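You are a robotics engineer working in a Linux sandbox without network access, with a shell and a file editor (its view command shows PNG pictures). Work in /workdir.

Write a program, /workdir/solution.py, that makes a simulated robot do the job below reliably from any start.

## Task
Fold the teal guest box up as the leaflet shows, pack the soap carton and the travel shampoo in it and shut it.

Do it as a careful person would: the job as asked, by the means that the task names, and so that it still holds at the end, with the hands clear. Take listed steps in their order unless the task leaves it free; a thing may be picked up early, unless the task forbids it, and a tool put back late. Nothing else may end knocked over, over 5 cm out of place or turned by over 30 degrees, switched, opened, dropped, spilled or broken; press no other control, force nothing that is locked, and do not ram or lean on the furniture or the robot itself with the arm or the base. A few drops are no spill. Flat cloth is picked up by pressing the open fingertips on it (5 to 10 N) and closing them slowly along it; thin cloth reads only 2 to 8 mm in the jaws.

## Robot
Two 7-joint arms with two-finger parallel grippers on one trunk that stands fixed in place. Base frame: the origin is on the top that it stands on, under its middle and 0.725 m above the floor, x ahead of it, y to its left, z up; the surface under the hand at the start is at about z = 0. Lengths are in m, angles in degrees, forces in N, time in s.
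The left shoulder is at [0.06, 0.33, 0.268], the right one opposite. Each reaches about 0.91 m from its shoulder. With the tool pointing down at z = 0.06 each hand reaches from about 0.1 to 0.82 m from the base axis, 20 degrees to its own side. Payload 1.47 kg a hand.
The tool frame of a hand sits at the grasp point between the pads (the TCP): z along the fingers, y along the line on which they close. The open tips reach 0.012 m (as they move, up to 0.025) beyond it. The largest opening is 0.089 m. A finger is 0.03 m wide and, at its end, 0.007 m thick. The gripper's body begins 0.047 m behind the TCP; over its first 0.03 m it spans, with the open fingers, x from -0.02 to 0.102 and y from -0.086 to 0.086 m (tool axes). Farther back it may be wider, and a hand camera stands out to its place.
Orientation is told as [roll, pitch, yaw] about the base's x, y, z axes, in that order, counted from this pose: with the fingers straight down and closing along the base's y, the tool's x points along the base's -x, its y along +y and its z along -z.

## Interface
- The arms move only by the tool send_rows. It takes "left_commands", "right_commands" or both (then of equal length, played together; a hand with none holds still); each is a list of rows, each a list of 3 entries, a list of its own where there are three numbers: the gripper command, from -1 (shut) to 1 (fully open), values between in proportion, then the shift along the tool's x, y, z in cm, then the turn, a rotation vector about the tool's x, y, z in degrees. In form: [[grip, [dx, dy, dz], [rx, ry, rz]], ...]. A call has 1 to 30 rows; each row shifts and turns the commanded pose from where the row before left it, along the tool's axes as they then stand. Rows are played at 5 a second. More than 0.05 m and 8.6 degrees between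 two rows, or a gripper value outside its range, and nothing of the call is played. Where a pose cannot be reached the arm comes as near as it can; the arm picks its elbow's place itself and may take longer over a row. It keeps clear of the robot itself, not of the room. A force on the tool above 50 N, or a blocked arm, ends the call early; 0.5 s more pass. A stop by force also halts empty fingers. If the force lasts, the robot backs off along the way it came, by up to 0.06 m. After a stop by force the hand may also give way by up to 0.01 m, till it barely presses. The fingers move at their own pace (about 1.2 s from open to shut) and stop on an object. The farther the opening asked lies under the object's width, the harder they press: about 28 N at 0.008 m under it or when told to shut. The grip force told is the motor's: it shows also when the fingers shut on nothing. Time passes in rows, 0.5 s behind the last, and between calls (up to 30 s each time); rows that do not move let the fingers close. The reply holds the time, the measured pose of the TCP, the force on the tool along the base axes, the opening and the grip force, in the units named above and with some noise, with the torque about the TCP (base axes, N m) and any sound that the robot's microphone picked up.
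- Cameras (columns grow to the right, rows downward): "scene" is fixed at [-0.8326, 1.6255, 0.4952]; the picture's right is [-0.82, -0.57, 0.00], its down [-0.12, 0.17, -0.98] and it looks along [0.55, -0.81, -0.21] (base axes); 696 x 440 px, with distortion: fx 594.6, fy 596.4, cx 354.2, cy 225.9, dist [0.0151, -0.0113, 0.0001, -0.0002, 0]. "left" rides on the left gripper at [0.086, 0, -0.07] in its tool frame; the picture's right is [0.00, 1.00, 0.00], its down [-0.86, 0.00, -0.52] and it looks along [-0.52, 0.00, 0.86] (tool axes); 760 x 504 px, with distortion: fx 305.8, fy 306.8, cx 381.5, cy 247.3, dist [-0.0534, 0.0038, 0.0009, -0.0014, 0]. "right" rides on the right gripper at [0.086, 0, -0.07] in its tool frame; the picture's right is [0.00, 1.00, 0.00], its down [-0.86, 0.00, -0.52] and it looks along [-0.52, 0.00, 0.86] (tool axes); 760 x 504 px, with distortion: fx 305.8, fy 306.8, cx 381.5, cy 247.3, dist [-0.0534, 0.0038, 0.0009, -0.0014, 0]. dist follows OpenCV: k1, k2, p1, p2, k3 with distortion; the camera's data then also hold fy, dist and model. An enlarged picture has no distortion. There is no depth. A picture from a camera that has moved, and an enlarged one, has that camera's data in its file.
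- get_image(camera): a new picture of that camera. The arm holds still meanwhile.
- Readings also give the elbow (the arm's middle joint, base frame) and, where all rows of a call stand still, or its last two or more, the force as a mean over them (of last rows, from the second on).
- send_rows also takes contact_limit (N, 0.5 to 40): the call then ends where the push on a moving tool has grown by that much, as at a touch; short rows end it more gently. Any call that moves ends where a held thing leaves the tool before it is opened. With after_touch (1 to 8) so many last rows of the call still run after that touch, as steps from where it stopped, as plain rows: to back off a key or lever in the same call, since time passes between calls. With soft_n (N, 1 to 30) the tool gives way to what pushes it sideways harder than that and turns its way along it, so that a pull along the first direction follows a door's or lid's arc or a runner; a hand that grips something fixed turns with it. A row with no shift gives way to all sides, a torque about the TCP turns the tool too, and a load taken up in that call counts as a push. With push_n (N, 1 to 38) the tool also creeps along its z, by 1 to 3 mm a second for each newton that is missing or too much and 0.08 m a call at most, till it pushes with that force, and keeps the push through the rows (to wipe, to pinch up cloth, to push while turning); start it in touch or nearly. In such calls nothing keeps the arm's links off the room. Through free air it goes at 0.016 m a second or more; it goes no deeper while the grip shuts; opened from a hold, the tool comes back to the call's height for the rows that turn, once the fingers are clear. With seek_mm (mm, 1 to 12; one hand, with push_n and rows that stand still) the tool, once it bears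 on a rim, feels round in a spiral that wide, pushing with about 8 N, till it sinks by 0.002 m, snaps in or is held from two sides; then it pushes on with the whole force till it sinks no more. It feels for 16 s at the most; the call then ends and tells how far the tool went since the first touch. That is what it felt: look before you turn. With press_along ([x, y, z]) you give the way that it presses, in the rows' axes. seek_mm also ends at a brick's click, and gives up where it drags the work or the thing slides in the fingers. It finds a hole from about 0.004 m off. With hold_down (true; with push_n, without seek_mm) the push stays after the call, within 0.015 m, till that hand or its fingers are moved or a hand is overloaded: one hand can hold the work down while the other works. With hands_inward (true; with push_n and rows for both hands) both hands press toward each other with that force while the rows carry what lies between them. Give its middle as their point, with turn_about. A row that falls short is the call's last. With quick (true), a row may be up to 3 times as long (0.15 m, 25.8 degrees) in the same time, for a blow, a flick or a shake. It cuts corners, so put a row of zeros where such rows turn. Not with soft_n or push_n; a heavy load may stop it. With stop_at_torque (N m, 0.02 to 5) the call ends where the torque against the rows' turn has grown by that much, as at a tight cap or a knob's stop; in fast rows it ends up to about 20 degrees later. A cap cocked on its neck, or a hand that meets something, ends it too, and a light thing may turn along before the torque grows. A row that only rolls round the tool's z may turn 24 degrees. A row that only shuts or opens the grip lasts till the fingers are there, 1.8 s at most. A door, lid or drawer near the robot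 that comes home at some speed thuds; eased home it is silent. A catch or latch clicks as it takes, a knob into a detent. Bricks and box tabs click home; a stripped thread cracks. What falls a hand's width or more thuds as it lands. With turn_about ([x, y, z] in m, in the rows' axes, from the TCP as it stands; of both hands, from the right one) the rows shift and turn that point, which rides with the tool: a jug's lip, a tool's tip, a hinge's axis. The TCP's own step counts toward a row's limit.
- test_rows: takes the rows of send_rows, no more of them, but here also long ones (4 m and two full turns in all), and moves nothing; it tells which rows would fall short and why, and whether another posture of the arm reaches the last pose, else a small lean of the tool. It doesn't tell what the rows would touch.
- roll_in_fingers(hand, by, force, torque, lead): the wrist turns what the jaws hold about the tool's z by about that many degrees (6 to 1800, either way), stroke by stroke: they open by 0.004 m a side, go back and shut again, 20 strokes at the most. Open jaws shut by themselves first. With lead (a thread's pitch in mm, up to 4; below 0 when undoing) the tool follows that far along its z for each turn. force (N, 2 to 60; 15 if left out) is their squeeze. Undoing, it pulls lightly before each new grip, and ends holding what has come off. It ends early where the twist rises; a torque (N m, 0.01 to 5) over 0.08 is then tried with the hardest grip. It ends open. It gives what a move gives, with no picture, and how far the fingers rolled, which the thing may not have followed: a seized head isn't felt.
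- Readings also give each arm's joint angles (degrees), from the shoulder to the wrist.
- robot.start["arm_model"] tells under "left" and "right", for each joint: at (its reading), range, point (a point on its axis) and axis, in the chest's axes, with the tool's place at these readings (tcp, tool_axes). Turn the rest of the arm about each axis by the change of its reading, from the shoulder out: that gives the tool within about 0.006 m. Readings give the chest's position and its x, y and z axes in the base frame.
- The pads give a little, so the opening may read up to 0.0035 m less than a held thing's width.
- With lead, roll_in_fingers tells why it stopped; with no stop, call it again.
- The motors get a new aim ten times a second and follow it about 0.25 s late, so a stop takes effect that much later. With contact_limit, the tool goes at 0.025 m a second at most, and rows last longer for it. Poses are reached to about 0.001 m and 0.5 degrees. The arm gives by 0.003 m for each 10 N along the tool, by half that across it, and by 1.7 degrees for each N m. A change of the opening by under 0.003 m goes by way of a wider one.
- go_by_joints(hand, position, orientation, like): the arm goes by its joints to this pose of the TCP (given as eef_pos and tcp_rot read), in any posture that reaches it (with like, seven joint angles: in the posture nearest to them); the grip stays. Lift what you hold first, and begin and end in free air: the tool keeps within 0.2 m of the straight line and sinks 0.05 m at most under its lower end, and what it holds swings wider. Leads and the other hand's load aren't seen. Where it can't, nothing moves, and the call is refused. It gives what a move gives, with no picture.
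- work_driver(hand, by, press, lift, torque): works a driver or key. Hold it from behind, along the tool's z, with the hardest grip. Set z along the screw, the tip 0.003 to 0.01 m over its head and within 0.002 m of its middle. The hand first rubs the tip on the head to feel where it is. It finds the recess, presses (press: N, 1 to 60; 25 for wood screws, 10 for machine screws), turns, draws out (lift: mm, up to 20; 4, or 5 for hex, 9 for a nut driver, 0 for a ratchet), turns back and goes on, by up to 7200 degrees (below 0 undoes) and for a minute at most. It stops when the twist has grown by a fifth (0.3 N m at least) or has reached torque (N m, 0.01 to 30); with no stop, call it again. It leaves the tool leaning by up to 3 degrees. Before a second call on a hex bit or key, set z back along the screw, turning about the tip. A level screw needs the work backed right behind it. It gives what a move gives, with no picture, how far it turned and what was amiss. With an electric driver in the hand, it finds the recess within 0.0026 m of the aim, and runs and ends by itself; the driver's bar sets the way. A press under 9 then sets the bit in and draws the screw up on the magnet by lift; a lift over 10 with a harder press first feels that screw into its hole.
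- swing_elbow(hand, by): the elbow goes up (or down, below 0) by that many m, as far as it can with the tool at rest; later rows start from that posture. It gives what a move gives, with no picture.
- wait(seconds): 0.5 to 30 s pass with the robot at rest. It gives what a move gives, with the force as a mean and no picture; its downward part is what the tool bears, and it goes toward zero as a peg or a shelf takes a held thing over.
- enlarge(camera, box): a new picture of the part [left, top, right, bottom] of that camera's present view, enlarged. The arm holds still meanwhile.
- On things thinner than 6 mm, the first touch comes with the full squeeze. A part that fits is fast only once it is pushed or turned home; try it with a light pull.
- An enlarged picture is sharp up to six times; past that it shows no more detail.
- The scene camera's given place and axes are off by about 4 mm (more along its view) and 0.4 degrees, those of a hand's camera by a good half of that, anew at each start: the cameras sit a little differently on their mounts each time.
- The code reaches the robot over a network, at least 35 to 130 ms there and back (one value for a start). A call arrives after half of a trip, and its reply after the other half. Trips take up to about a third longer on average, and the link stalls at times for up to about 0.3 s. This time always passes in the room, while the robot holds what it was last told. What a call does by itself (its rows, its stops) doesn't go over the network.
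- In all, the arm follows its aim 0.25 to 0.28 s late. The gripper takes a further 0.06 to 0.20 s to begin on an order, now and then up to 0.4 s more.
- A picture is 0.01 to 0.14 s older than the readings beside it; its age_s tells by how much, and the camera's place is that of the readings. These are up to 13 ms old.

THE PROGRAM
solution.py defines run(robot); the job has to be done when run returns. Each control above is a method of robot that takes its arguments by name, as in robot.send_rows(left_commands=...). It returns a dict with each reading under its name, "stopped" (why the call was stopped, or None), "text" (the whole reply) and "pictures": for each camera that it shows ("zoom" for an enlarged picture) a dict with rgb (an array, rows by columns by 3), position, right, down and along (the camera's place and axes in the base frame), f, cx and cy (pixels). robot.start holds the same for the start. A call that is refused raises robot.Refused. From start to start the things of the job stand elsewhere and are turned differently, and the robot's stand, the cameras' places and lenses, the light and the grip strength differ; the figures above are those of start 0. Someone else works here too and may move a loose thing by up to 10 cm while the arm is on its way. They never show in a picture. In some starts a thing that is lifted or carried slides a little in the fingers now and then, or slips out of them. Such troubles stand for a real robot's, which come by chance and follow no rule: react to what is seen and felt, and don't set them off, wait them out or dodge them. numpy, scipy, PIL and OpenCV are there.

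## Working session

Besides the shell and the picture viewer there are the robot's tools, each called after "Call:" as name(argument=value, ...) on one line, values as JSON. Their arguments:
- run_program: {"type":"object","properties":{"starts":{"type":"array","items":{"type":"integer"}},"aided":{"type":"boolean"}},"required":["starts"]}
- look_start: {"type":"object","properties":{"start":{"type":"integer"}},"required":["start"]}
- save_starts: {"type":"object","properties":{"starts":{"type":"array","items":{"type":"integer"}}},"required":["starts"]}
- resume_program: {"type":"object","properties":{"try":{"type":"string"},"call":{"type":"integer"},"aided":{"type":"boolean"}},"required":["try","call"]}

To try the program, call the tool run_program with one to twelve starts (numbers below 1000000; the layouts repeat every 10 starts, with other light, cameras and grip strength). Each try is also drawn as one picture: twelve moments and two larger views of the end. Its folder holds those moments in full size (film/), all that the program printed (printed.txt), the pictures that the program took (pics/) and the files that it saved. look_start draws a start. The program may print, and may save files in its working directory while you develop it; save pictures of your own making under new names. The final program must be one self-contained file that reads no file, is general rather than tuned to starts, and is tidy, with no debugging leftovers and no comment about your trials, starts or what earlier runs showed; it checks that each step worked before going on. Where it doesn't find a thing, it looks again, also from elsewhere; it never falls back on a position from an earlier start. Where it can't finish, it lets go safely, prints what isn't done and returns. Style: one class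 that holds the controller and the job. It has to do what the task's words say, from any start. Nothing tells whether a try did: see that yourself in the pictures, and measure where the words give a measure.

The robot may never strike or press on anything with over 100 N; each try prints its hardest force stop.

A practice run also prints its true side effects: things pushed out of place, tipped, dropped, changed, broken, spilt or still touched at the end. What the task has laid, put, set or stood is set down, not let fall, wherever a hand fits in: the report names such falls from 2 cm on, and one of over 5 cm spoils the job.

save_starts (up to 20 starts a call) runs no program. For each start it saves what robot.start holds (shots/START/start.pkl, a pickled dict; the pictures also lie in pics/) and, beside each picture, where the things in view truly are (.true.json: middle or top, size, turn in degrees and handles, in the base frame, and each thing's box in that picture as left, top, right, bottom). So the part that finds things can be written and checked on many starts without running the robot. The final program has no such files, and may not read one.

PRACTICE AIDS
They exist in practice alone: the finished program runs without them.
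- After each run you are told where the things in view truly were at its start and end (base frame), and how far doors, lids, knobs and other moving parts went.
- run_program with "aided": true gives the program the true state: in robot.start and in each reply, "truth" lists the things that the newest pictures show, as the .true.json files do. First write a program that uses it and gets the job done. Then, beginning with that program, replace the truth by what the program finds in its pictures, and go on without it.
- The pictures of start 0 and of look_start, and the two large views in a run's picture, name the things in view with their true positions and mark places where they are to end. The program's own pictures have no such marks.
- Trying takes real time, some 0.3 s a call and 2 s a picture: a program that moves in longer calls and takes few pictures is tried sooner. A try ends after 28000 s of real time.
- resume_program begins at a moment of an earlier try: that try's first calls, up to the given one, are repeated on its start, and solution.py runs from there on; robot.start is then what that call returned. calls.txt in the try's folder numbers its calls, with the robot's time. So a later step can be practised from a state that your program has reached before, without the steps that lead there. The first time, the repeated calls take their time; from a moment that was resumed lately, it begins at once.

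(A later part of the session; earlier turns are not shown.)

```bash
cd /workdir && cat runs/022_start1/log.txt | tail -40 && ls dev dev/src && wc -l dev/src/*
```

```text
[8 15s] travel<set_down r p=[ 0.269 -0.346  0.016] b=[-509.3 -229.3   15.7] e=[-0.6 -1.1  2.7]/0 F=[-0.3, 0.6, -1.4] w=52.1 j=[-31  26  70] 
[9 17s] touch_down<set_down r p=[ 0.269 -0.346  0.004] b=[-508.9 -229.2    3.7] e=[-0.6 -0.6  2.7]/0 F=[0.2, 0.2, 0.9] w=52.1 j=[-26  26  70] row 4 (right hand): touch
[10 18s] set_gap<set_down r p=[ 0.269 -0.345  0.004] b=[-508.7 -229.1    3.7] e=[-0.7 -0.4  0.1]/0 F=[0.1, 0.5, -0.1] w=64.5 j=[-24  26  70] 
[11 20s] rise<set_down r p=[ 0.269 -0.344  0.099] b=[-507.5 -228.7   98.5] e=[-0.7  0.9 -1.5]/0 F=[0.6, -1.0, -0.2] w=64.5 j=[-53  21  71] 
[12 20s] by_joints<rise<set_down r p=[ 0.27  -0.345  0.1  ] b=[-508.1 -229.5  100.2] e=[-0.1  0.   0.2]/0 F=[0.7, -0.4, -0.3] w=64.5 j=[-53  21  71] 
[13 22s] set_gap<travel<drag r p=[ 0.269 -0.345  0.1  ] b=[-508.7 -229.2  100.4] e=[-0.6 -0.5  0.4]/0 F=[0.5, -0.9, -0.6] w=88.8 j=[-52  21  71] 
[14 25s] by_joints<travel<drag r p=[0.206 0.144 0.08 ] b=[-59.4 -25.2  79.6] e=[ 0.3  0.5 -0.4]/0 F=[-0.2, 0.2, 1.0] w=88.8 j=[ 16   1 118] 
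[15 26s] travel<drag<bring_within_reach r p=[0.205 0.144 0.013] b=[-59.1 -24.6  12.8] e=[-0.1  1.   0.9]/0 F=[-0.1, 0.0, -1.0] w=88.8 j=[ 24   2 119] 
[16 28s] touch_down<drag<bring_within_reach r p=[0.205 0.144 0.002] b=[-58.9 -24.6   2.3] e=[-0.1  1.2  5.3]/0 F=[-0.1, 0.3, 0.2] w=88.8 j=[ 25   1 119] row 5 (right hand): touch
[17 33s] drag<bring_within_reach r p=[0.177 0.044 0.001] b=[-163.4  -26.7    1. ] e=[0.8 3.6 3.7]/1 F=[0.1, 3.5, 7.1] w=89.0 j=[ 11   2 118] 
[18 34s] rise<drag<bring_within_reach r p=[0.174 0.038 0.079] b=[-170.4  -25.6   78.7] e=[-2.3 -2.8 -1.3]/0 F=[0.0, -0.9, 0.2] w=88.9 j=[ -3   3 118] 
[19 35s] by_joints<rise<drag r p=[0.176 0.041 0.08 ] b=[-166.5  -27.3   80.1] e=[0.4 0.4 0.1]/0 F=[0.4, 0.7, 0.3] w=88.9 j=[ -2   3 117] 
   <20> look: box=[0.191, 0.144, 0.001] yaw=70.0 tilt=0
[21 37s] travel<lever_up r p=[0.309 0.063 0.079] b=[ -35.6 -138.9   78.9] e=[ 0.6 -0.9 -1.1]/0 F=[0.4, 0.1, -0.3] w=0.3 j=[ 9 -3 77] 
[22 41s] set_gap<travel<hold_down l p=[0.069 0.73  0.329] b=[509.  315.5 329.1] e=[ 0.2 -0.2  0.3]/0 F=[0.0, 0.7, 0.0] w=0.0 j=[-15  -2  92] 
[23 44s] by_joints<travel<hold_down l p=[0.168 0.115 0.09 ] b=[-35.2  12.2  89.9] e=[-0.5 -0.1 -0.1]/0 F=[0.9, 1.0, -0.2] w=0.0 j=[-43  29 135] 
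[24 45s] travel<hold_down<lever_up l p=[0.168 0.114 0.01 ] b=[-35.6  11.3   9.5] e=[ 0.2 -0.7  1.5]/0 F=[0.0, -0.1, -0.4] w=0.0 j=[-21  37 134] 
[25 47s] touch_down<hold_down<lever_up l p=[0.168 0.115 0.002] b=[-35.2  11.7   1.7] e=[-0.1 -0.2  4.7]/0 F=[0.5, 0.2, 0.8] w=0.0 j=[-19  38 134] row 4 (left hand): touch
[26 48s] hold_down<lever_up l p=[0.168 0.115 0.001] b=[-35.4  11.5   1.2] e=[ 0.  -0.5 -0.5]/0 F=[-3.4, 7.3, 24.9] w=0.0 j=[-18  38 134] 
[27 50s] lever_up r p=[0.309 0.063 0.006] b=[ -35.5 -138.6    5.5] e=[ 0.4 -0.7 -0.5]/0 F=[1.3, 0.6, 0.4] w=0.3 j=[19 -2 77] 
[28 51s] touch_down<lever_up r p=[ 0.309  0.063 -0.   ] b=[ -35.6 -138.3   -0.3] e=[ 0.1 -0.7  1.7]/0 F=[-0.7, -0.6, 0.7] w=0.3 j=[20 -2 77] row 3 (right hand): touch
[29 53s] lever_up r p=[0.302 0.065 0.   ] b=[ -36.4 -131.2    0. ] e=[ 6.3 -3.8  0.3]/0 F=[1.4, -0.1, -0.2] w=0.3 j=[19 -2 78] row 6 (right hand): touch
[30 59s] lever_up r p=[0.282 0.072 0.045] b=[ -36.4 -110.2   45.1] e=[ 3.3 -1.2  0.5]/0 F=[3.5, -3.3, 2.2] w=0.3 j=[12 -1 82] 
   <31> levered: box=[0.191, 0.144, 0.001] yaw=70.0 tilt=0 FW=51
[32 61s] lever_up r p=[0.309 0.064 0.049] b=[ -34.4 -138.3   49. ] e=[ 0.5  0.4 -1. ]/0 F=[0.1, -0.6, 0.4] w=0.3 j=[13 -2 77] 
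[33 62s] by_joints<rise<lever_up r p=[0.309 0.063 0.05 ] b=[ -35.4 -138.2   50.1] e=[ 0.  -0.5  0.1]/0 F=[0.3, 0.4, 0.4] w=0.3 j=[13 -2 77] 
   <34> lifted: box=[0.191, 0.144, 0.001] yaw=70.0 tilt=0 FW=22
[35 64s] rise<travel<hold_down l p=[0.168 0.115 0.072] b=[-34.7  11.3  72.3] e=[ 0.4  0.7 -7.7]/0 F=[0.3, -0.1, 0.0] w=0.0 j=[-40  32 134] 
[36 64s] by_joints<rise<travel l p=[0.168 0.115 0.08 ] b=[-35.6  11.9  80. ] e=[-0.4 -0.   0. ]/0 F=[-0.5, -0.4, 0.2] w=0.0 j=[-42  31 134] 
[37 67s] by_joints<travel<hold_down l p=[0.276 0.304 0.08 ] b=[180.  -25.3  80. ] e=[ 0.2 -0.1  0. ]/0 F=[-0.6, 1.1, -0.2] w=0.0 j=[-54 -42 125] 
[38 68s] travel<hold_down<hold_clear_of l p=[0.276 0.305 0.009] b=[180.  -25.2   9.1] e=[ 0.2 -0.  -0.8]/0 F=[0.4, 1.7, 0.5] w=0.0 j=[-33 -53 128] 
[39 70s] touch_down<hold_down<hold_clear_of l p=[0.276 0.304 0.002] b=[179.3 -24.9   2. ] e=[-0.4 -0.6  5. ]/0 F=[-0.6, -1.2, 1.0] w=0.0 j=[-30 -54 128] row 5 (left hand): touch
[40 71s] hold_down<hold_clear_of<push_over l p=[0.276 0.305 0.002] b=[180.1 -24.8   1.6] e=[-0.2  0.2 -0.4]/0 F=[-4.4, 0.4, 11.5] w=0.0 j=[-29 -54 128] 
[41 72s] push_over r p=[0.309 0.064 0.002] b=[ -35.  -138.5    2.2] e=[ 0.5 -0.2  0.2]/0 F=[-0.7, 0.5, 0.0] w=0.3 j=[19 -2 77] 
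[42 78s] push_over r p=[0.223 0.095 0.026] b=[-35.2 -46.6  26.3] e=[-0.1 -0.1  0.1]/0 F=[1.1, -1.9, -0.7] w=0.3 j=[14  2 90] 
   <43> pushed: box=[0.141, 0.185, 0.001] yaw=50.0 tilt=0 FW=37
[44 82s] push_over r p=[0.265 0.079 0.043] b=[-35.8 -91.6  42.7] e=[-0.3 -0.7  0.1]/0 F=[0.1, 0.0, 0.6] w=0.3 j=[12  1 84] 
[45 83s] push_over r p=[0.294 0.07  0.043] b=[ -34.7 -121.9   43.1] e=[0.4 0.1 0.5]/0 F=[-0.1, -0.2, -0.2] w=0.3 j=[13  0 80] 
[46 84s] rise<push_over r p=[0.294 0.07  0.078] b=[ -34.6 -122.6   78.4] e=[ 1.   0.  -1.6]/0 F=[-0.5, 0.3, -0.3] w=0.3 j=[ 9  0 80] 
   <47> front: box=[0.141, 0.185, 0.001] yaw=50.0 tilt=0 FW=23
dev:
base.py
build.py
cam.py
e.py
kin.py
lib.py
mk.sh
off.py
src

dev/src:
00_head.py
10_arms.py
20_card.py
40_flat.py
50_walls.py
60_items.py
90_dbg.py
  115 dev/src/00_head.py
  247 dev/src/10_arms.py
   39 dev/src/20_card.py
  187 dev/src/40_flat.py
   52 dev/src/50_walls.py
   51 dev/src/60_items.py
   81 dev/src/90_dbg.py
  772 total
```

```bash
cd /workdir && cat dev/src/00_head.py dev/src/10_arms.py
```

```text
"""Folds the teal guest box from its flat blank, packs soap and shampoo, and shuts it.

World lengths are in metres. Places on the box are in millimetres in the box's own frame:
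u to its right, v towards the lid, z up, from the middle of its floor.
"""
from collections import namedtuple

import cv2
import numpy as np
from scipy.optimize import least_squares
from scipy.spatial.transform import Rotation

HANDS = ("left", "right")
SIDE = {"left": 1, "right": -1}
OTHER = {"left": "right", "right": "left"}
X, Y, Z = np.eye(3)
OPEN = 0.089
FINGER = 0.03               # a finger's width
ROW_TIME = 0.2
FRONT_LIMIT = 0.37          # the blank stays behind this x: the leaflet or the table's edge is there
DRAG_FOLLOWS = 0.68         # the share of a dragging stroke that the blank follows
PRELOAD = 0.0025
FRONT_EAR_CREASE = 168
ITEMS = {"soap": (0.082, 0.052, 0.024), "shampoo": (0.103, 0.042, 0.022)}
ELBOW_ROOM = 0.425          # the elbows stay this near the middle: a wall may stand beside an arm
MOST_SWING = 44             # the arm does not keep its elbow swung farther than this
POLE = (np.array([0.0, 0.0, 0.1]), np.array([-0.1, 0.0, 0.7]))

# A hand's state: the point midway between the fingertips, the tool's axes, and the opening.
Pose = namedtuple("Pose", "tip axes gap")


# A panel of the flat blank: what it hangs on, a point of that crease, the way out from it, its outline.
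Panel = namedtuple("Panel", "parent crease out outline")
CARD = 1.9
HALF_U, HALF_V, WALL, EAR = 90.6, 58.3, 58.3, 54.5


def draw_blank():
    def both_sides(half):
        return half + [(-u, v) for u, v in half[::-1]]

    notch = [(10.5 * np.cos(a), -117 + 10.5 * np.sin(a)) for a in (1.3, 0.8, 0.4, 0.0)]
    corner = [(58 + 20 * np.cos(a), 264 + 20 * np.sin(a)) for a in np.linspace(0, np.pi / 2, 5)]
    blank = {
        "floor": Panel(None, (0, 0), (0, 1), both_sides([(90.6, -58.3), (90.6, 58.3)])),
        "front": Panel("floor", (0, -58.3), (0, -1), both_sides(notch + [(88.5, -117), (88.5, -58.3)])),
        "back": Panel("floor", (0, 58.3), (0, 1), both_sides([(88.5, 58.3), (88.5, 116.3)])),
        "lid": Panel("back", (0, 116.3), (0, 1), both_sides([(82.5, 116.3), (82.5, 231)])),
        "tuck": Panel("lid", (0, 231), (0, 1), both_sides([(78, 231)] + corner)),
    }
    ear = [(88.5, 60.5), (138, 61), (143, 65), (143, 98.5), (118, 112.5), (88.5, 114.5)]
    wing = [(82.5, 119.5), (92, 121), (101, 126), (110, 134), (122, 151), (132, 168), (132, 209), (82.5, 227)]
    for side in (1, -1):
        for name, parent, crease, outline in (
                ("front ear", "front", (88.5, -82), [(u, -v) for u, v in ear]),
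                ("back ear", "back", (88.5, 82), ear),
                ("outer", "floor", (90.6, 0), [(90.6, -59.5), (148.9, -59.5), (148.9, 59.5), (90.6, 59.5)]),
                ("rim", ("outer", side), (148.9, 0), [(148.9, -59.5), (153.6, -56), (153.6, 56), (148.9, 59.5)]),
                ("inner", ("rim", side), (153.6, 0), [(153.6, -56), (210.5, -53), (210.5, 53), (153.6, 56)]),
                ("wing", "lid", (82.5, 185), wing)):
            blank[name, side] = Panel(parent, (side * crease[0], crease[1]), (side, 0),
                                      [(side * u, v) for u, v in outline][::side])
    return {name: Panel(p.parent, np.r_[p.crease, CARD / 2], np.r_[p.out, 0.0],
                        np.c_[p.outline, np.full(len(p.outline), CARD / 2)]) for name, p in blank.items()}


BLANK = draw_blank()


class Failed(Exception):
    """A step did not work, even when tried again."""


def turn(axis, degrees):
    axis = np.asarray(axis, float)
    return Rotation.from_rotvec(axis / np.linalg.norm(axis) * np.radians(degrees)).as_matrix()


def unit(vector):
    return np.asarray(vector, float) / np.linalg.norm(vector)


def heading(vector):
    return np.degrees(np.arctan2(vector[1], vector[0]))


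def wrap(degrees):
    return (degrees + 180.0) % 360.0 - 180.0


def cosd(degrees):
    return np.cos(np.radians(degrees))


def sind(degrees):
    return np.sin(np.radians(degrees))


def tool(camera, fingers=-Z):
    """Tool axes with the fingers pointing along `fingers` and the camera on the side `camera`."""
    z = unit(fingers)
    x = unit(camera - z * np.dot(camera, z))
    return np.column_stack([x, np.cross(z, x), z])


def finger_length(gap):
    """How far the fingertips reach beyond the TCP; they swing forward as they shut."""
    return np.sqrt(0.0546 ** 2 - (gap / 2 - 0.0089) ** 2) - 0.0293


def tcp_of(pose):
    return pose.tip - pose.axes[:, 2] * finger_length(pose.gap)


class Job:
    def __init__(self, robot):
        self.robot = robot
        self.reply = robot.start
        self.arm_model = robot.start["arm_model"]
        self.chest = np.array(robot.start["chest position"])
        self.aim = {hand: self.measured(hand) for hand in HANDS}
        self.room = {hand: max(ELBOW_ROOM, SIDE[hand] * self.aim[hand].tip[1]) for hand in HANDS}
        self.adrift = set()
        self.centre, self.axes = None, None
        self.folds = dict.fromkeys(BLANK, 0.0)
        self.items = {}
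        self.dbg_init()  #dbg

    # ------------------------------------------------------------------ readings

    def measured(self, hand, gap=None):
        gap = self.width(hand) if gap is None else gap
        axes = Rotation.from_euler("xyz", self.reply[hand + "_tcp_rot"], degrees=True).as_matrix() @ tool(-X)
        return Pose(np.array(self.reply[hand + "_eef_pos"]) + axes[:, 2] * finger_length(gap), axes, gap)

    def width(self, hand):
        return float(np.clip(self.reply[hand + "_gripper_width"], 0.0, OPEN))

    def force(self, hand):
        return np.array(self.reply[hand + "_ft_force"])

    def joints(self, hand):
        return np.array(self.reply[hand + "_joint angles"], float)

    def resync(self, hand):
        """After a touch the commanded pose is known only roughly, till the next move by joints."""
        self.aim[hand] = self.measured(hand, self.aim[hand].gap)
        self.adrift.add(hand)

    # ------------------------------------------------------------------ the arms' postures

    def shoulder(self, hand):
        return self.chest + self.arm_model[hand]["point"][0]

    def chain(self, hand, joints):
        """TCP, tool axes, and a point and the direction of each joint's axis."""
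        model = self.arm_model[hand]
        own_axes = np.array(model["axis"]) / np.linalg.norm(model["axis"], axis=1)[:, None]
        steps = Rotation.from_rotvec(own_axes * np.radians(joints - np.array(model["at"]))[:, None]).as_matrix()
        frame, origin, points, axes = np.eye(3), self.chest, [], []
        for point, axis, step in zip(np.array(model["point"]), own_axes, steps):
            points.append(origin + frame @ point)
            axes.append(frame @ axis)
            origin, frame = origin + frame @ (point - step @ point), frame @ step
        return origin + frame @ model["tcp"], frame @ np.array(model["tool_axes"]).T, np.array(points), np.array(axes)

    def crowding(self, hand, joints):
        """By how much (m) the arm reaches towards a wall, the camera pole or a joint's end."""
        tcp, _, points, axes = self.chain(hand, joints)
        room = max(self.room[hand], SIDE[hand] * tcp[1])
        across = abs(axes[3][1])
        elbow = SIDE[hand] * points[3][1] + 0.1 * across + 0.05 * np.sqrt(1.0 - min(across, 1.0) ** 2)
        upper_arm = SIDE[hand] * (0.25 * points[1][1] + 0.75 * points[2][1]) + 0.05
        limbs = np.array([points[2], points[3], (points[3] + points[4]) / 2, points[4]]) - POLE[0]
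        along = unit(POLE[1] - POLE[0])
        from_pole = np.linalg.norm(limbs - np.outer(limbs @ along, along), axis=1)
        low, high = np.array(self.arm_model[hand]["range"]).T
        ends = (np.maximum(low - joints, joints - high) + 4.0) * 0.002
        behind = -0.1 - 0.8 * max(points[3][2] - 0.35, 0.0) - points[3][0]
        line = unit(points[5] - points[1])
        sideways = unit(np.cross(Z, line)) @ unit(np.cross(np.cross(line, points[3] - points[1]), line))
        swung = 0.3 * (abs(sideways) - sind(MOST_SWING))
        return np.r_[elbow - room, upper_arm - room, behind, swung, np.array([0.11, 0.14, 0.09, 0.09]) - from_pole, ends]

    def solve(self, hand, joints, pose, steps, free=slice(None)):
        """The posture at `pose` that takes the least motion of the `free` joints."""
        joints = joints.copy()
        for _ in range(steps):
            tcp, frame, points, axes = self.chain(hand, joints)
            error = np.r_[tcp_of(pose) - tcp, Rotation.from_matrix(pose.axes @ frame.T).as_rotvec()]
            jacobian = np.vstack([np.cross(axes, tcp - points).T, axes.T])[:, free]
            step = np.degrees(jacobian.T @ np.linalg.solve(jacobian @ jacobian.T + 1e-5 * np.eye(6), error))
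            joints[free] += step * min(1.0, 25 / np.abs(step).max(initial=1e-9))
        return joints

    def worst_crowding(self, hand, joints, poses):
        """The most that the arm is crowded as rows lead it through the poses."""
        worst = -1.0
        for pose in poses:
            joints = self.solve(hand, joints, pose, 2)
            worst = max(worst, self.crowding(hand, joints).max())
        missed = np.linalg.norm(self.chain(hand, joints)[0] - tcp_of(poses[-1]))
        return worst if missed < 0.003 else worst + 1.0

    def wrist_angle(self, hand, pose):
        """The camera's bearing from the arm's own plane; the wrist cannot turn through 180 degrees."""
        upright = Rotation.align_vectors([-Z], [pose.axes[:, 2]])[0].as_matrix() @ pose.axes
        return wrap(heading(upright[:, 0]) - heading(pose.tip - self.shoulder(hand)))

    def best_posture(self, hand, poses):
        """The crowding, and an elbow-up posture at the first pose swung as far as all the poses need."""
        bearing = -SIDE[hand] * heading(poses[0].tip - self.shoulder(hand))
        seed = np.array([bearing, -10.0, 0.0, 140.0, 0.0, 50.0, SIDE[hand] * self.wrist_angle(hand, poses[0])])
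        others, found = [0, 1, 3, 4, 5, 6], []
        upright = self.solve(hand, seed, poses[0], 10, others)
        for swings in ((0, 15, 28, 38, 46, 53, 60, 67), (-15, -30, -45)):
            joints = upright
            for swing in swings:
                joints = self.solve(hand, np.r_[joints[:2], swing, joints[3:]], poses[0], 6, others)
                joints[6] = wrap(joints[6])
                found.append((self.worst_crowding(hand, joints, poses), joints))
                if found[-1][0] < -0.005:
                    return found[-1]
        return min(found, key=lambda option: option[0])

    # ------------------------------------------------------------------ moving

    def play(self, paths, **options):
        """Plays {hand: [Pose, ...]}, a row for each pose. Returns why it stopped, or None."""
        count = max(len(path) for path in paths.values())
        paths = {hand: list(path) + [path[-1]] * (count - len(path)) for hand, path in paths.items()}
        for first in range(0, count, 30):
            commands = {}
            for hand, path in paths.items():
                rows = commands[hand + "_commands"] = []
                for pose in path[first:first + 30]:
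                    last = self.aim[hand]
                    shift = 100 * last.axes.T @ (tcp_of(pose) - tcp_of(last))
                    twist = Rotation.from_matrix(last.axes.T @ pose.axes).as_rotvec(degrees=True)
                    rows.append([float(np.clip(2 * pose.gap / OPEN - 1, -1, 1)), shift.tolist(), twist.tolist()])
                    self.aim[hand] = pose
            self.reply = self.robot.send_rows(**commands, **options)
            self.dbg_row(paths, options)  #dbg
            if self.reply["stopped"] or "push_n" in options:
                for hand in paths:
                    self.resync(hand)
            if self.reply["stopped"]:
                return self.reply["stopped"]
        return None

    @staticmethod
    def line(start, goals, speed=0.2, spin=40.0):
        """Rows along straight lines from `start` through the poses `goals`."""
        path = []
        for goal in goals:
            twist = Rotation.from_matrix(start.axes.T @ goal.axes).as_rotvec()
            angle = np.linalg.norm(twist)
            length = np.linalg.norm(goal.tip - start.tip)
            swing = length + 0.025 * angle + abs(finger_length(goal.gap) - finger_length(start.gap))
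            time = max(length / speed, swing / 0.24, np.degrees(angle) / spin, abs(goal.gap - start.gap) / 0.07)
            count = max(1, int(np.ceil(time / ROW_TIME - 1e-6)))
            for share in np.arange(1, count + 1) / count:
                path.append(Pose(start.tip + (goal.tip - start.tip) * share,
                                 start.axes @ Rotation.from_rotvec(twist * share).as_matrix(),
                                 start.gap + (goal.gap - start.gap) * share))
            start = goal
        return path

    def move(self, hand, *goals, speed=0.2, spin=40.0, **options):
        return self.play({hand: self.line(self.aim[hand], goals, speed, spin)}, **options)

    def shifted(self, hand, by):
        return self.aim[hand]._replace(tip=self.aim[hand].tip + by)

    def set_gap(self, hand, gap):
        """Opens or shuts the fingers with their tips staying at their height."""
        goal = self.aim[hand]._replace(gap=gap)
        return self.play({hand: self.line(self.aim[hand], [goal]) + [goal] * 2})

    def rise(self, hand, height):
        """Lifts the fingertips straight up to at least `height`."""
        if self.aim[hand].tip[2] < height - 0.002:
            self.move(hand, self.shifted(hand, Z * (height - self.aim[hand].tip[2])))
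        if hand in self.adrift:
            self.by_joints(hand, self.aim[hand], self.joints(hand))

    def level_path(self, hand, goal):
        """Rows to `goal` that pass round the arm's own base and turn the wrist the way it can go."""
        start, shoulder = self.aim[hand], self.shoulder(hand)
        wrist = [self.wrist_angle(hand, pose) for pose in (start, goal)]
        bearing = [heading(pose.tip - shoulder) for pose in (start, goal)]
        reach = [np.linalg.norm((pose.tip - shoulder)[:2]) for pose in (start, goal)]
        yaw = wrist[1] - wrist[0] + bearing[1] - bearing[0]
        lean = Rotation.from_matrix(start.axes.T @ turn(Z, -yaw) @ goal.axes).as_rotvec()
        stages = []
        for share in np.linspace(0, 1, 2 + int(max(abs(yaw), 3 * abs(bearing[1] - bearing[0])) / 40))[1:]:
            tip = start.tip + (goal.tip - start.tip) * share
            outward = (tip - shoulder) * [1, 1, 0]
            tip = tip + unit(outward) * max(0.0, min(0.26, *reach) - np.linalg.norm(outward))
            axes = turn(Z, yaw * share) @ start.axes @ Rotation.from_rotvec(lean * share).as_matrix()
            stages.append(Pose(tip, axes, goal.gap))
        return self.line(start._replace(gap=goal.gap), stages)

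    def by_joints(self, hand, pose, posture):
        orientation = Rotation.from_matrix(pose.axes @ tool(-X).T).as_euler("xyz", degrees=True)
        self.reply = self.robot.go_by_joints(hand=hand, position=tcp_of(pose).tolist(),
                                             orientation=orientation.tolist(), like=posture.tolist())
        self.aim[hand] = pose
        self.adrift.discard(hand)
        self.dbg_row({hand: [pose]}, {"joints": posture.round()})  #dbg

    def travel(self, hand, goal, height, then=()):
        """Up to `height`, across, and down to `goal`, in a posture that also suits the poses `then`."""
        self.rise(hand, height)
        above = goal._replace(tip=np.r_[goal.tip[:2], max(height, goal.tip[2])])
        across = self.level_path(hand, above)
        down = self.line(above, [goal]) if above.tip[2] > goal.tip[2] else []
        last = then[-1] if then else goal
        ahead = down + self.line(goal, [*then, last._replace(tip=np.r_[last.tip[:2], max(height, last.tip[2])])])
        if self.worst_crowding(hand, self.joints(hand), across + ahead) < 0.002:
            stopped = self.play({hand: across + down})
        else:
            if abs(self.aim[hand].gap - goal.gap) > 0.001:
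                self.set_gap(hand, goal.gap)
            self.by_joints(hand, above, self.best_posture(hand, [above] + ahead)[1])
            stopped = self.reply["stopped"] or (self.play({hand: down}) if down else None)
        if stopped or np.linalg.norm(self.measured(hand, goal.gap).tip - goal.tip) > 0.006:
            self.resync(hand)
            raise Failed(f"the {hand} arm did not get where it was sent")

    def park(self, hand):
        side = SIDE[hand]
        self.travel(hand, Pose(np.array([0.29, side * 0.25, 0.12]), tool(side * Y), self.aim[hand].gap), 0.1)

    def touch_down(self, hand, floor=-0.003):
        """Lowers the hand gently till it touches, but no lower than `floor`. True at a touch."""
        last = self.aim[hand]
        stopped = self.move(hand, self.shifted(hand, Z * (floor - last.tip[2])), speed=0.015, contact_limit=3)
        self.aim[hand] = last._replace(tip=np.r_[last.tip[:2], self.aim[hand].tip[2]])
        return bool(stopped)

    def hold_down(self, hand, point, axes, force=25, height=0.09):
        """Pins the card to the table with shut fingers; the push stays till the hand is moved."""
        self.travel(hand, Pose(point + Z * 0.008, axes, 0.0), height)
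        self.touch_down(hand)
        self.play({hand: [self.aim[hand]] * 5}, push_n=force, hold_down=True)

    def ease(self, hand, points):
        """How far (m) points lie inside the part of the table where an upright hand works easily."""
        points = np.asarray(points)[..., :2]
        own, other = (np.linalg.norm(points - self.shoulder(h)[:2], axis=-1) for h in (hand, OTHER[hand]))
        nearest = 0.25 if self.room[hand] < 0.55 else 0.22
        return np.minimum.reduce([own - nearest, other - 0.22, np.linalg.norm(points, axis=-1) - 0.14,
                                  points[..., 0] - 0.11, 0.33 - points[..., 0]])

    def make_room(self, hand, *points):
        """Parks the other hand if it is near the way of this one to the points."""
        side, other = SIDE[hand], self.aim[OTHER[hand]].tip
        if other[0] > 0.1 and min(side * (point[1] - other[1]) for point in points) < 0.17:
            self.park(OTHER[hand])
```

```bash
cd /workdir && cat dev/src/20_card.py dev/src/40_flat.py
```

```text
    # ------------------------------------------------------------------ the box's shape

    def at(self, u, v, z=0.0):
        return self.centre + self.axes @ np.array([u, v, z]) / 1000

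    def set_frame(self, centre, yaw):
        self.centre, self.axes = np.array([centre[0], centre[1], 0.0]), turn(Z, yaw)

    def placements(self, folds):
        """For each panel, the turn and the shift that take it from the flat blank to its folded place."""
        placed = {None: (np.eye(3), np.zeros(3))}
        for name, panel in BLANK.items():
            frame, origin = placed[panel.parent]
            step = turn(np.cross(panel.out, Z), folds[name])
            placed[name] = frame @ step, origin + frame @ (panel.crease - step @ panel.crease)
        return placed

    def corners(self):
        """All corners of all panels, in metres from the box's middle along its own axes."""
        placed = self.placements(self.folds)
        return np.vstack([panel.outline @ placed[name][0].T + placed[name][1] for name, panel in BLANK.items()]) / 1000

    def lies_flat(self, name):
        return name is None or (self.folds[name] < 5 and self.lies_flat(BLANK[name].parent))

    def on_flat_card(self, points):
        """Whether each point lies well inside the big panels that are flat on the table."""
        u, v, _ = (1000 * (points - self.centre) @ self.axes).T
        nearest = -90 if self.lies_flat("front") else -35
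        inside = (abs(u) < 65) & (v > nearest) & (v < 255)
        for side in (1, -1):
            if self.lies_flat(("inner", side)):
                inside |= (side * u > 0) & (side * u < 185) & (abs(v) < 35)
        return inside

    def flat_spots(self):
        spots = np.array([self.at(u, v, CARD) for u in range(-180, 181, 20) for v in range(-85, 251, 15)])
        return spots[self.on_flat_card(spots)]

    # ------------------------------------------------------------------ working on the flat blank

    def drag(self, shift):
        """One stroke with open fingertips pressed on the blank, which follows them only part of the way."""
        spots, plans = self.flat_spots(), []
        for share in (1.0, 0.7, 0.4):
            stroke = share * unit(shift) * min(np.linalg.norm(shift) / DRAG_FOLLOWS, 0.17)
            for hand in HANDS:
                axes = tool(SIDE[hand] * Y + X)
                stays_on = np.all([self.on_flat_card(spots + slip * stroke + across * axes[:, 1])
                                   for slip in (0, 1 - DRAG_FOLLOWS) for across in (-0.04, 0.04)], axis=0)
                ease = np.minimum(self.ease(hand, spots), self.ease(hand, spots + stroke))
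                merit = np.minimum(ease, 0.01) + 0.02 * share - 0.03 * np.linalg.norm(spots - self.at(0, 50), axis=1) + stays_on
                plans.append((merit.max(), hand, Pose(spots[merit.argmax()] + Z * 0.01, axes, OPEN), stroke))
        _, hand, start, stroke = max(plans, key=lambda plan: plan[0])
        self.make_room(hand, start.tip, start.tip + stroke)
        self.travel(hand, start, 0.08, then=[start._replace(tip=start.tip + stroke)])
        self.touch_down(hand)
        self.move(hand, self.shifted(hand, -Z * 0.005), self.shifted(hand, stroke - Z * 0.005), speed=0.025)
        self.rise(hand, 0.08)

    def crease(self, name):
        """A point under the crease of a flap that lies on the table, the way out, and the flap's length."""
        panel = BLANK[name]
        across = 35 * np.sign(-self.axes[1, 1]) if name == "front" else 0
        return (self.at(panel.crease[0] + across, panel.crease[1]), self.axes @ panel.out,
                np.max((panel.outline - panel.crease) @ panel.out) / 1000)

    def levering_spots(self, name):
        """The hand that levers a flap up, where it starts, and the spots in line where the other may hold."""
        crease, out, length = self.crease(name)
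        hand = "left" if out[1] > 0 else "right"
        return hand, crease + out * (length + FINGER / 2 + 0.006), crease - np.outer([0.15, 0.11, 0.07], out)

    def bring_within_reach(self):
        """Drags the blank till a flap that can serve as a handle lies within reach. Returns that flap."""
        steps = np.arange(-0.4, 0.401, 0.01)
        shifts = np.array([(x, y, 0.0) for x in steps for y in steps])
        lengths = np.linalg.norm(shifts, axis=1)
        for _ in range(10):
            plans = []
            front = self.centre[0] + (self.corners() @ self.axes.T)[:, 0].max()
            for name in ("front", ("back ear", 1), ("back ear", -1)):
                hand, start, held = self.levering_spots(name)
                ease = np.minimum.reduce([self.ease(hand, start + shifts), self.ease(hand, self.crease(name)[0] + shifts),
                                          self.ease(OTHER[hand], held[-1] + shifts),
                                          max(FRONT_LIMIT, front) - front - shifts[:, 0] + 0.01])
                if name == "front" and abs(wrap(heading(self.axes[:, 0]) - 90)) > 75:
                    continue
                bonus = 0.02 * (name == "front")
                merit = np.minimum(ease, 0.02) - 0.06 * lengths + bonus
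                plans.append((merit.max(), name, shifts[merit.argmax()], ease[lengths.argmin()], ease[merit.argmax()]))
            _, name, shift, ease_now, ease_then = max(plans, key=lambda plan: plan[0])
            print('reach', name, shift, round(ease_now, 3), round(ease_then, 3))  #dbg
            if ease_now > min(ease_then - 0.015, -0.003):
                return name
            self.drag(shift)
            self.look()
        raise Failed("the blank could not be dragged within reach")

    def lever_up(self, name):
        """Shut fingers press against the cut edge of a flat flap and carry it up by friction."""
        crease, out, length = self.crease(name)
        hand, start, held = self.levering_spots(name)
        holder, axes = OTHER[hand], tool(out)
        self.make_room(hand, start)
        self.travel(hand, Pose(start + Z * 0.08, axes, 0.0), 0.08, then=[Pose(start, axes, 0.0), Pose(crease, axes, 0.0)])
        held = held[self.on_flat_card(held)]
        self.hold_down(holder, held[np.minimum(self.ease(holder, held), 0.0).argmax()], tool(SIDE[holder] * Y))
        self.move(hand, Pose(start + Z * 0.006, axes, 0.0))
        self.touch_down(hand, floor=-0.002)
        if self.move(hand, self.shifted(hand, -out * 0.014), speed=0.01, contact_limit=5):
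            pivot = self.aim[hand].tip - out * length
            self.play({hand: [Pose(pivot + (length - PRELOAD) * (out * cosd(angle) + Z * sind(angle)), axes, 0.0)
                              for angle in np.r_[0, 0, 0:20:1.5, 20:53:2.5]]})
            self.peek('levered', at=crease, half=0.13)  #dbg
        self.move(hand, self.shifted(hand, out * 0.008 + Z * 0.004), Pose(start + Z * 0.05, axes, 0.0))
        self.rise(hand, 0.05)

    def push_over(self, name, angle):
        """Pushes a flap that is already a little up over to `angle`."""
        crease, out, length = self.crease(name)
        hand, start, _ = self.levering_spots(name)
        if name[0] == "inner":
            crease, length = crease - out * 0.0024, length + 0.0024
        path, first = [Pose(start + Z * 0.002, tool(out), 0.0)], np.clip(self.folds[name] - 9, 8, 40)
        for step in np.linspace(first, angle, 24):
            if step < 90:
                overlap = np.interp(step, [first, 55, 90], [min(length * sind(first) - 0.001, 0.016), 0.006, 0.022])
                reach, height = length * cosd(step), length * sind(step) - overlap
            else:
                reach, height = (length - 0.022) * cosd(step), (length - 0.022) * sind(step)
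            reach, height = reach + CARD / 2000 * sind(step), height + CARD / 2000 * (1 - cosd(step))
            path.append(Pose(crease + out * (reach + FINGER / 2) + Z * height, tool(out), 0.0))
        self.hold_clear_of(OTHER[hand], np.array([pose.tip for pose in path]))
        self.move(hand, path[0], speed=0.08)
        self.move(hand, *path[1:], speed=0.06, contact_limit=7)
        self.peek('pushed', at=crease, half=0.13)  #dbg
        self.move(hand, *path[-2:11:-1], speed=0.06)
        self.move(hand, self.shifted(hand, out * 0.03))
        self.rise(hand, 0.08)

    def hold_clear_of(self, holder, points):
        """Keeps the blank pinned at a spot that leaves the other hand room at the points."""
        def room(spots):
            return np.linalg.norm((spots[:, None] - points)[..., :2], axis=2).min(axis=1)

        if room(self.aim[holder].tip[None])[0] < 0.128:
            spots = self.flat_spots()
            aside = SIDE[holder] * (spots[:, 1] - points[-1, 1])
            merit = (np.minimum.reduce([room(spots) - 0.13, self.ease(holder, spots), aside - 0.08]).clip(max=0.005)
                     - 0.03 * np.linalg.norm(spots - self.at(0, 30), axis=1))
            self.hold_down(holder, spots[merit.argmax()], tool(SIDE[holder] * Y), force=12, height=0.08)

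    def pinch(self, hand, pose, then=(), gap=0.045):
        """Comes down along the fingers over a standing flap and shuts on it."""
        above = Pose(pose.tip - pose.axes[:, 2] * 0.06, pose.axes, gap)
        self.travel(hand, above, max(0.08, above.tip[2]), then=[pose, *then])
        self.move(hand, pose._replace(gap=gap), speed=0.1)
        self.set_gap(hand, 0.0)

    def let_go(self, hand, gap=0.035):
        self.set_gap(hand, gap)
        self.move(hand, self.shifted(hand, -self.aim[hand].axes[:, 2] * 0.06), speed=0.12)

    def carried_poses(self, grasp, centre, yaw):
        """The hand's poses that slide the blank to a new place, keeping it behind the table's front."""
        corners, swing = self.corners(), wrap(yaw - heading(self.axes[:, 0]))
        tip, axes = self.axes.T @ (grasp.tip - self.centre), self.axes.T @ grasp.axes
        options = []
        for by in (swing, swing - 360 * np.sign(swing)):
            end = centre + turn(Z, yaw) @ tip
            poses = []
            for share in np.linspace(0, 1, 3 + int(abs(by) / 10))[1:]:
                frame = turn(Z, yaw - by * (1 - share))
                middle = (1 - share) * self.at(0, 70) + share * (centre + turn(Z, yaw) @ Y * 0.07)
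                place = middle + frame @ (tip - Y * 0.07)
                place[0] -= max(0.0, place[0] + ((corners - tip) @ frame.T)[:, 0].max() - FRONT_LIMIT) * (share < 1)
                poses.append(Pose(place + Z * 0.001, frame @ axes, 0.0))
            options.append(poses[:-1] + [poses[-1]._replace(tip=end + Z * 0.001)])
        return options

    def carry(self, grasps, centre, yaw):
        """Takes a standing flap by the best of the grasps (hand, pose) and slides the blank by it."""
        plans = []
        for hand, grasp in grasps:
            for poses in self.carried_poses(grasp, centre, yaw):
                merit = self.ease(hand, [pose.tip for pose in [grasp] + poses]).min()
                if merit > -0.05 and len(poses) < 24:
                    merit = min(merit, -self.best_posture(hand, [grasp] + poses)[0])
                else:
                    merit -= 1
                plans.append((min(merit, 0.01) - 0.0003 * len(poses), hand, grasp, poses))
        merit, hand, grasp, poses = max(plans, key=lambda plan: plan[0])
        print('carry', hand, round(merit, 3))  #dbg
        self.make_room(hand, grasp.tip, *[pose.tip for pose in poses])
        self.pinch(hand, grasp, poses)
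        self.move(hand, *poses, speed=0.08, spin=25)
        self.move(hand, self.shifted(hand, -Z * 0.001))
        self.set_frame(centre, yaw)
        return hand

    def front_grasp(self, side):
        return Pose(self.at(side * 60, -HALF_V, 22), tool(side * self.axes[:, 0]), 0.0)

    def handle_grasps(self, name):
        if name == "front":
            places, along = [self.at(u, -HALF_V, 22) for u in (-55, 0, 55)], self.axes[:, 0]
        else:
            places, along = [self.at(name[1] * 88.5, 85, 20)], self.axes[:, 1]
        return [(hand, Pose(place, tool(camera), 0.0)) for hand in HANDS for place in places for camera in (along, -along)]

    def sweep_front_ear(self, side):
        """One hand holds the front wall while the other creases its ear right round against it."""
        hand, poses = HANDS[side < 0], []
        for angle in np.linspace(-12, FRONT_EAR_CREASE, 16):
            along, normal = np.array([cosd(angle), sind(angle)]), np.array([sind(angle), -cosd(angle)])
            stand_off = CARD / 2 + max(15 * abs(normal[0]) + 4 * abs(normal[1]), 6 * abs(normal[0]) + 12.5 * abs(normal[1]))
            u, v = np.array([88.5, -HALF_V]) + 27 * along + stand_off * normal
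            poses.append(Pose(self.at(side * u, v, 20), tool(side * self.axes[:, 0]), 0.0))
        self.travel(hand, poses[0], 0.08, then=poses)
        self.move(hand, *poses[1:], speed=0.06)
        self.peek('swept', at=self.at(side * 80, -50, 30), half=0.13)  #dbg
        self.move(hand, *poses[-2:6:-1], speed=0.06)
        self.move(hand, self.shifted(hand, side * self.axes[:, 0] * 0.015))
        self.rise(hand, 0.08)
```

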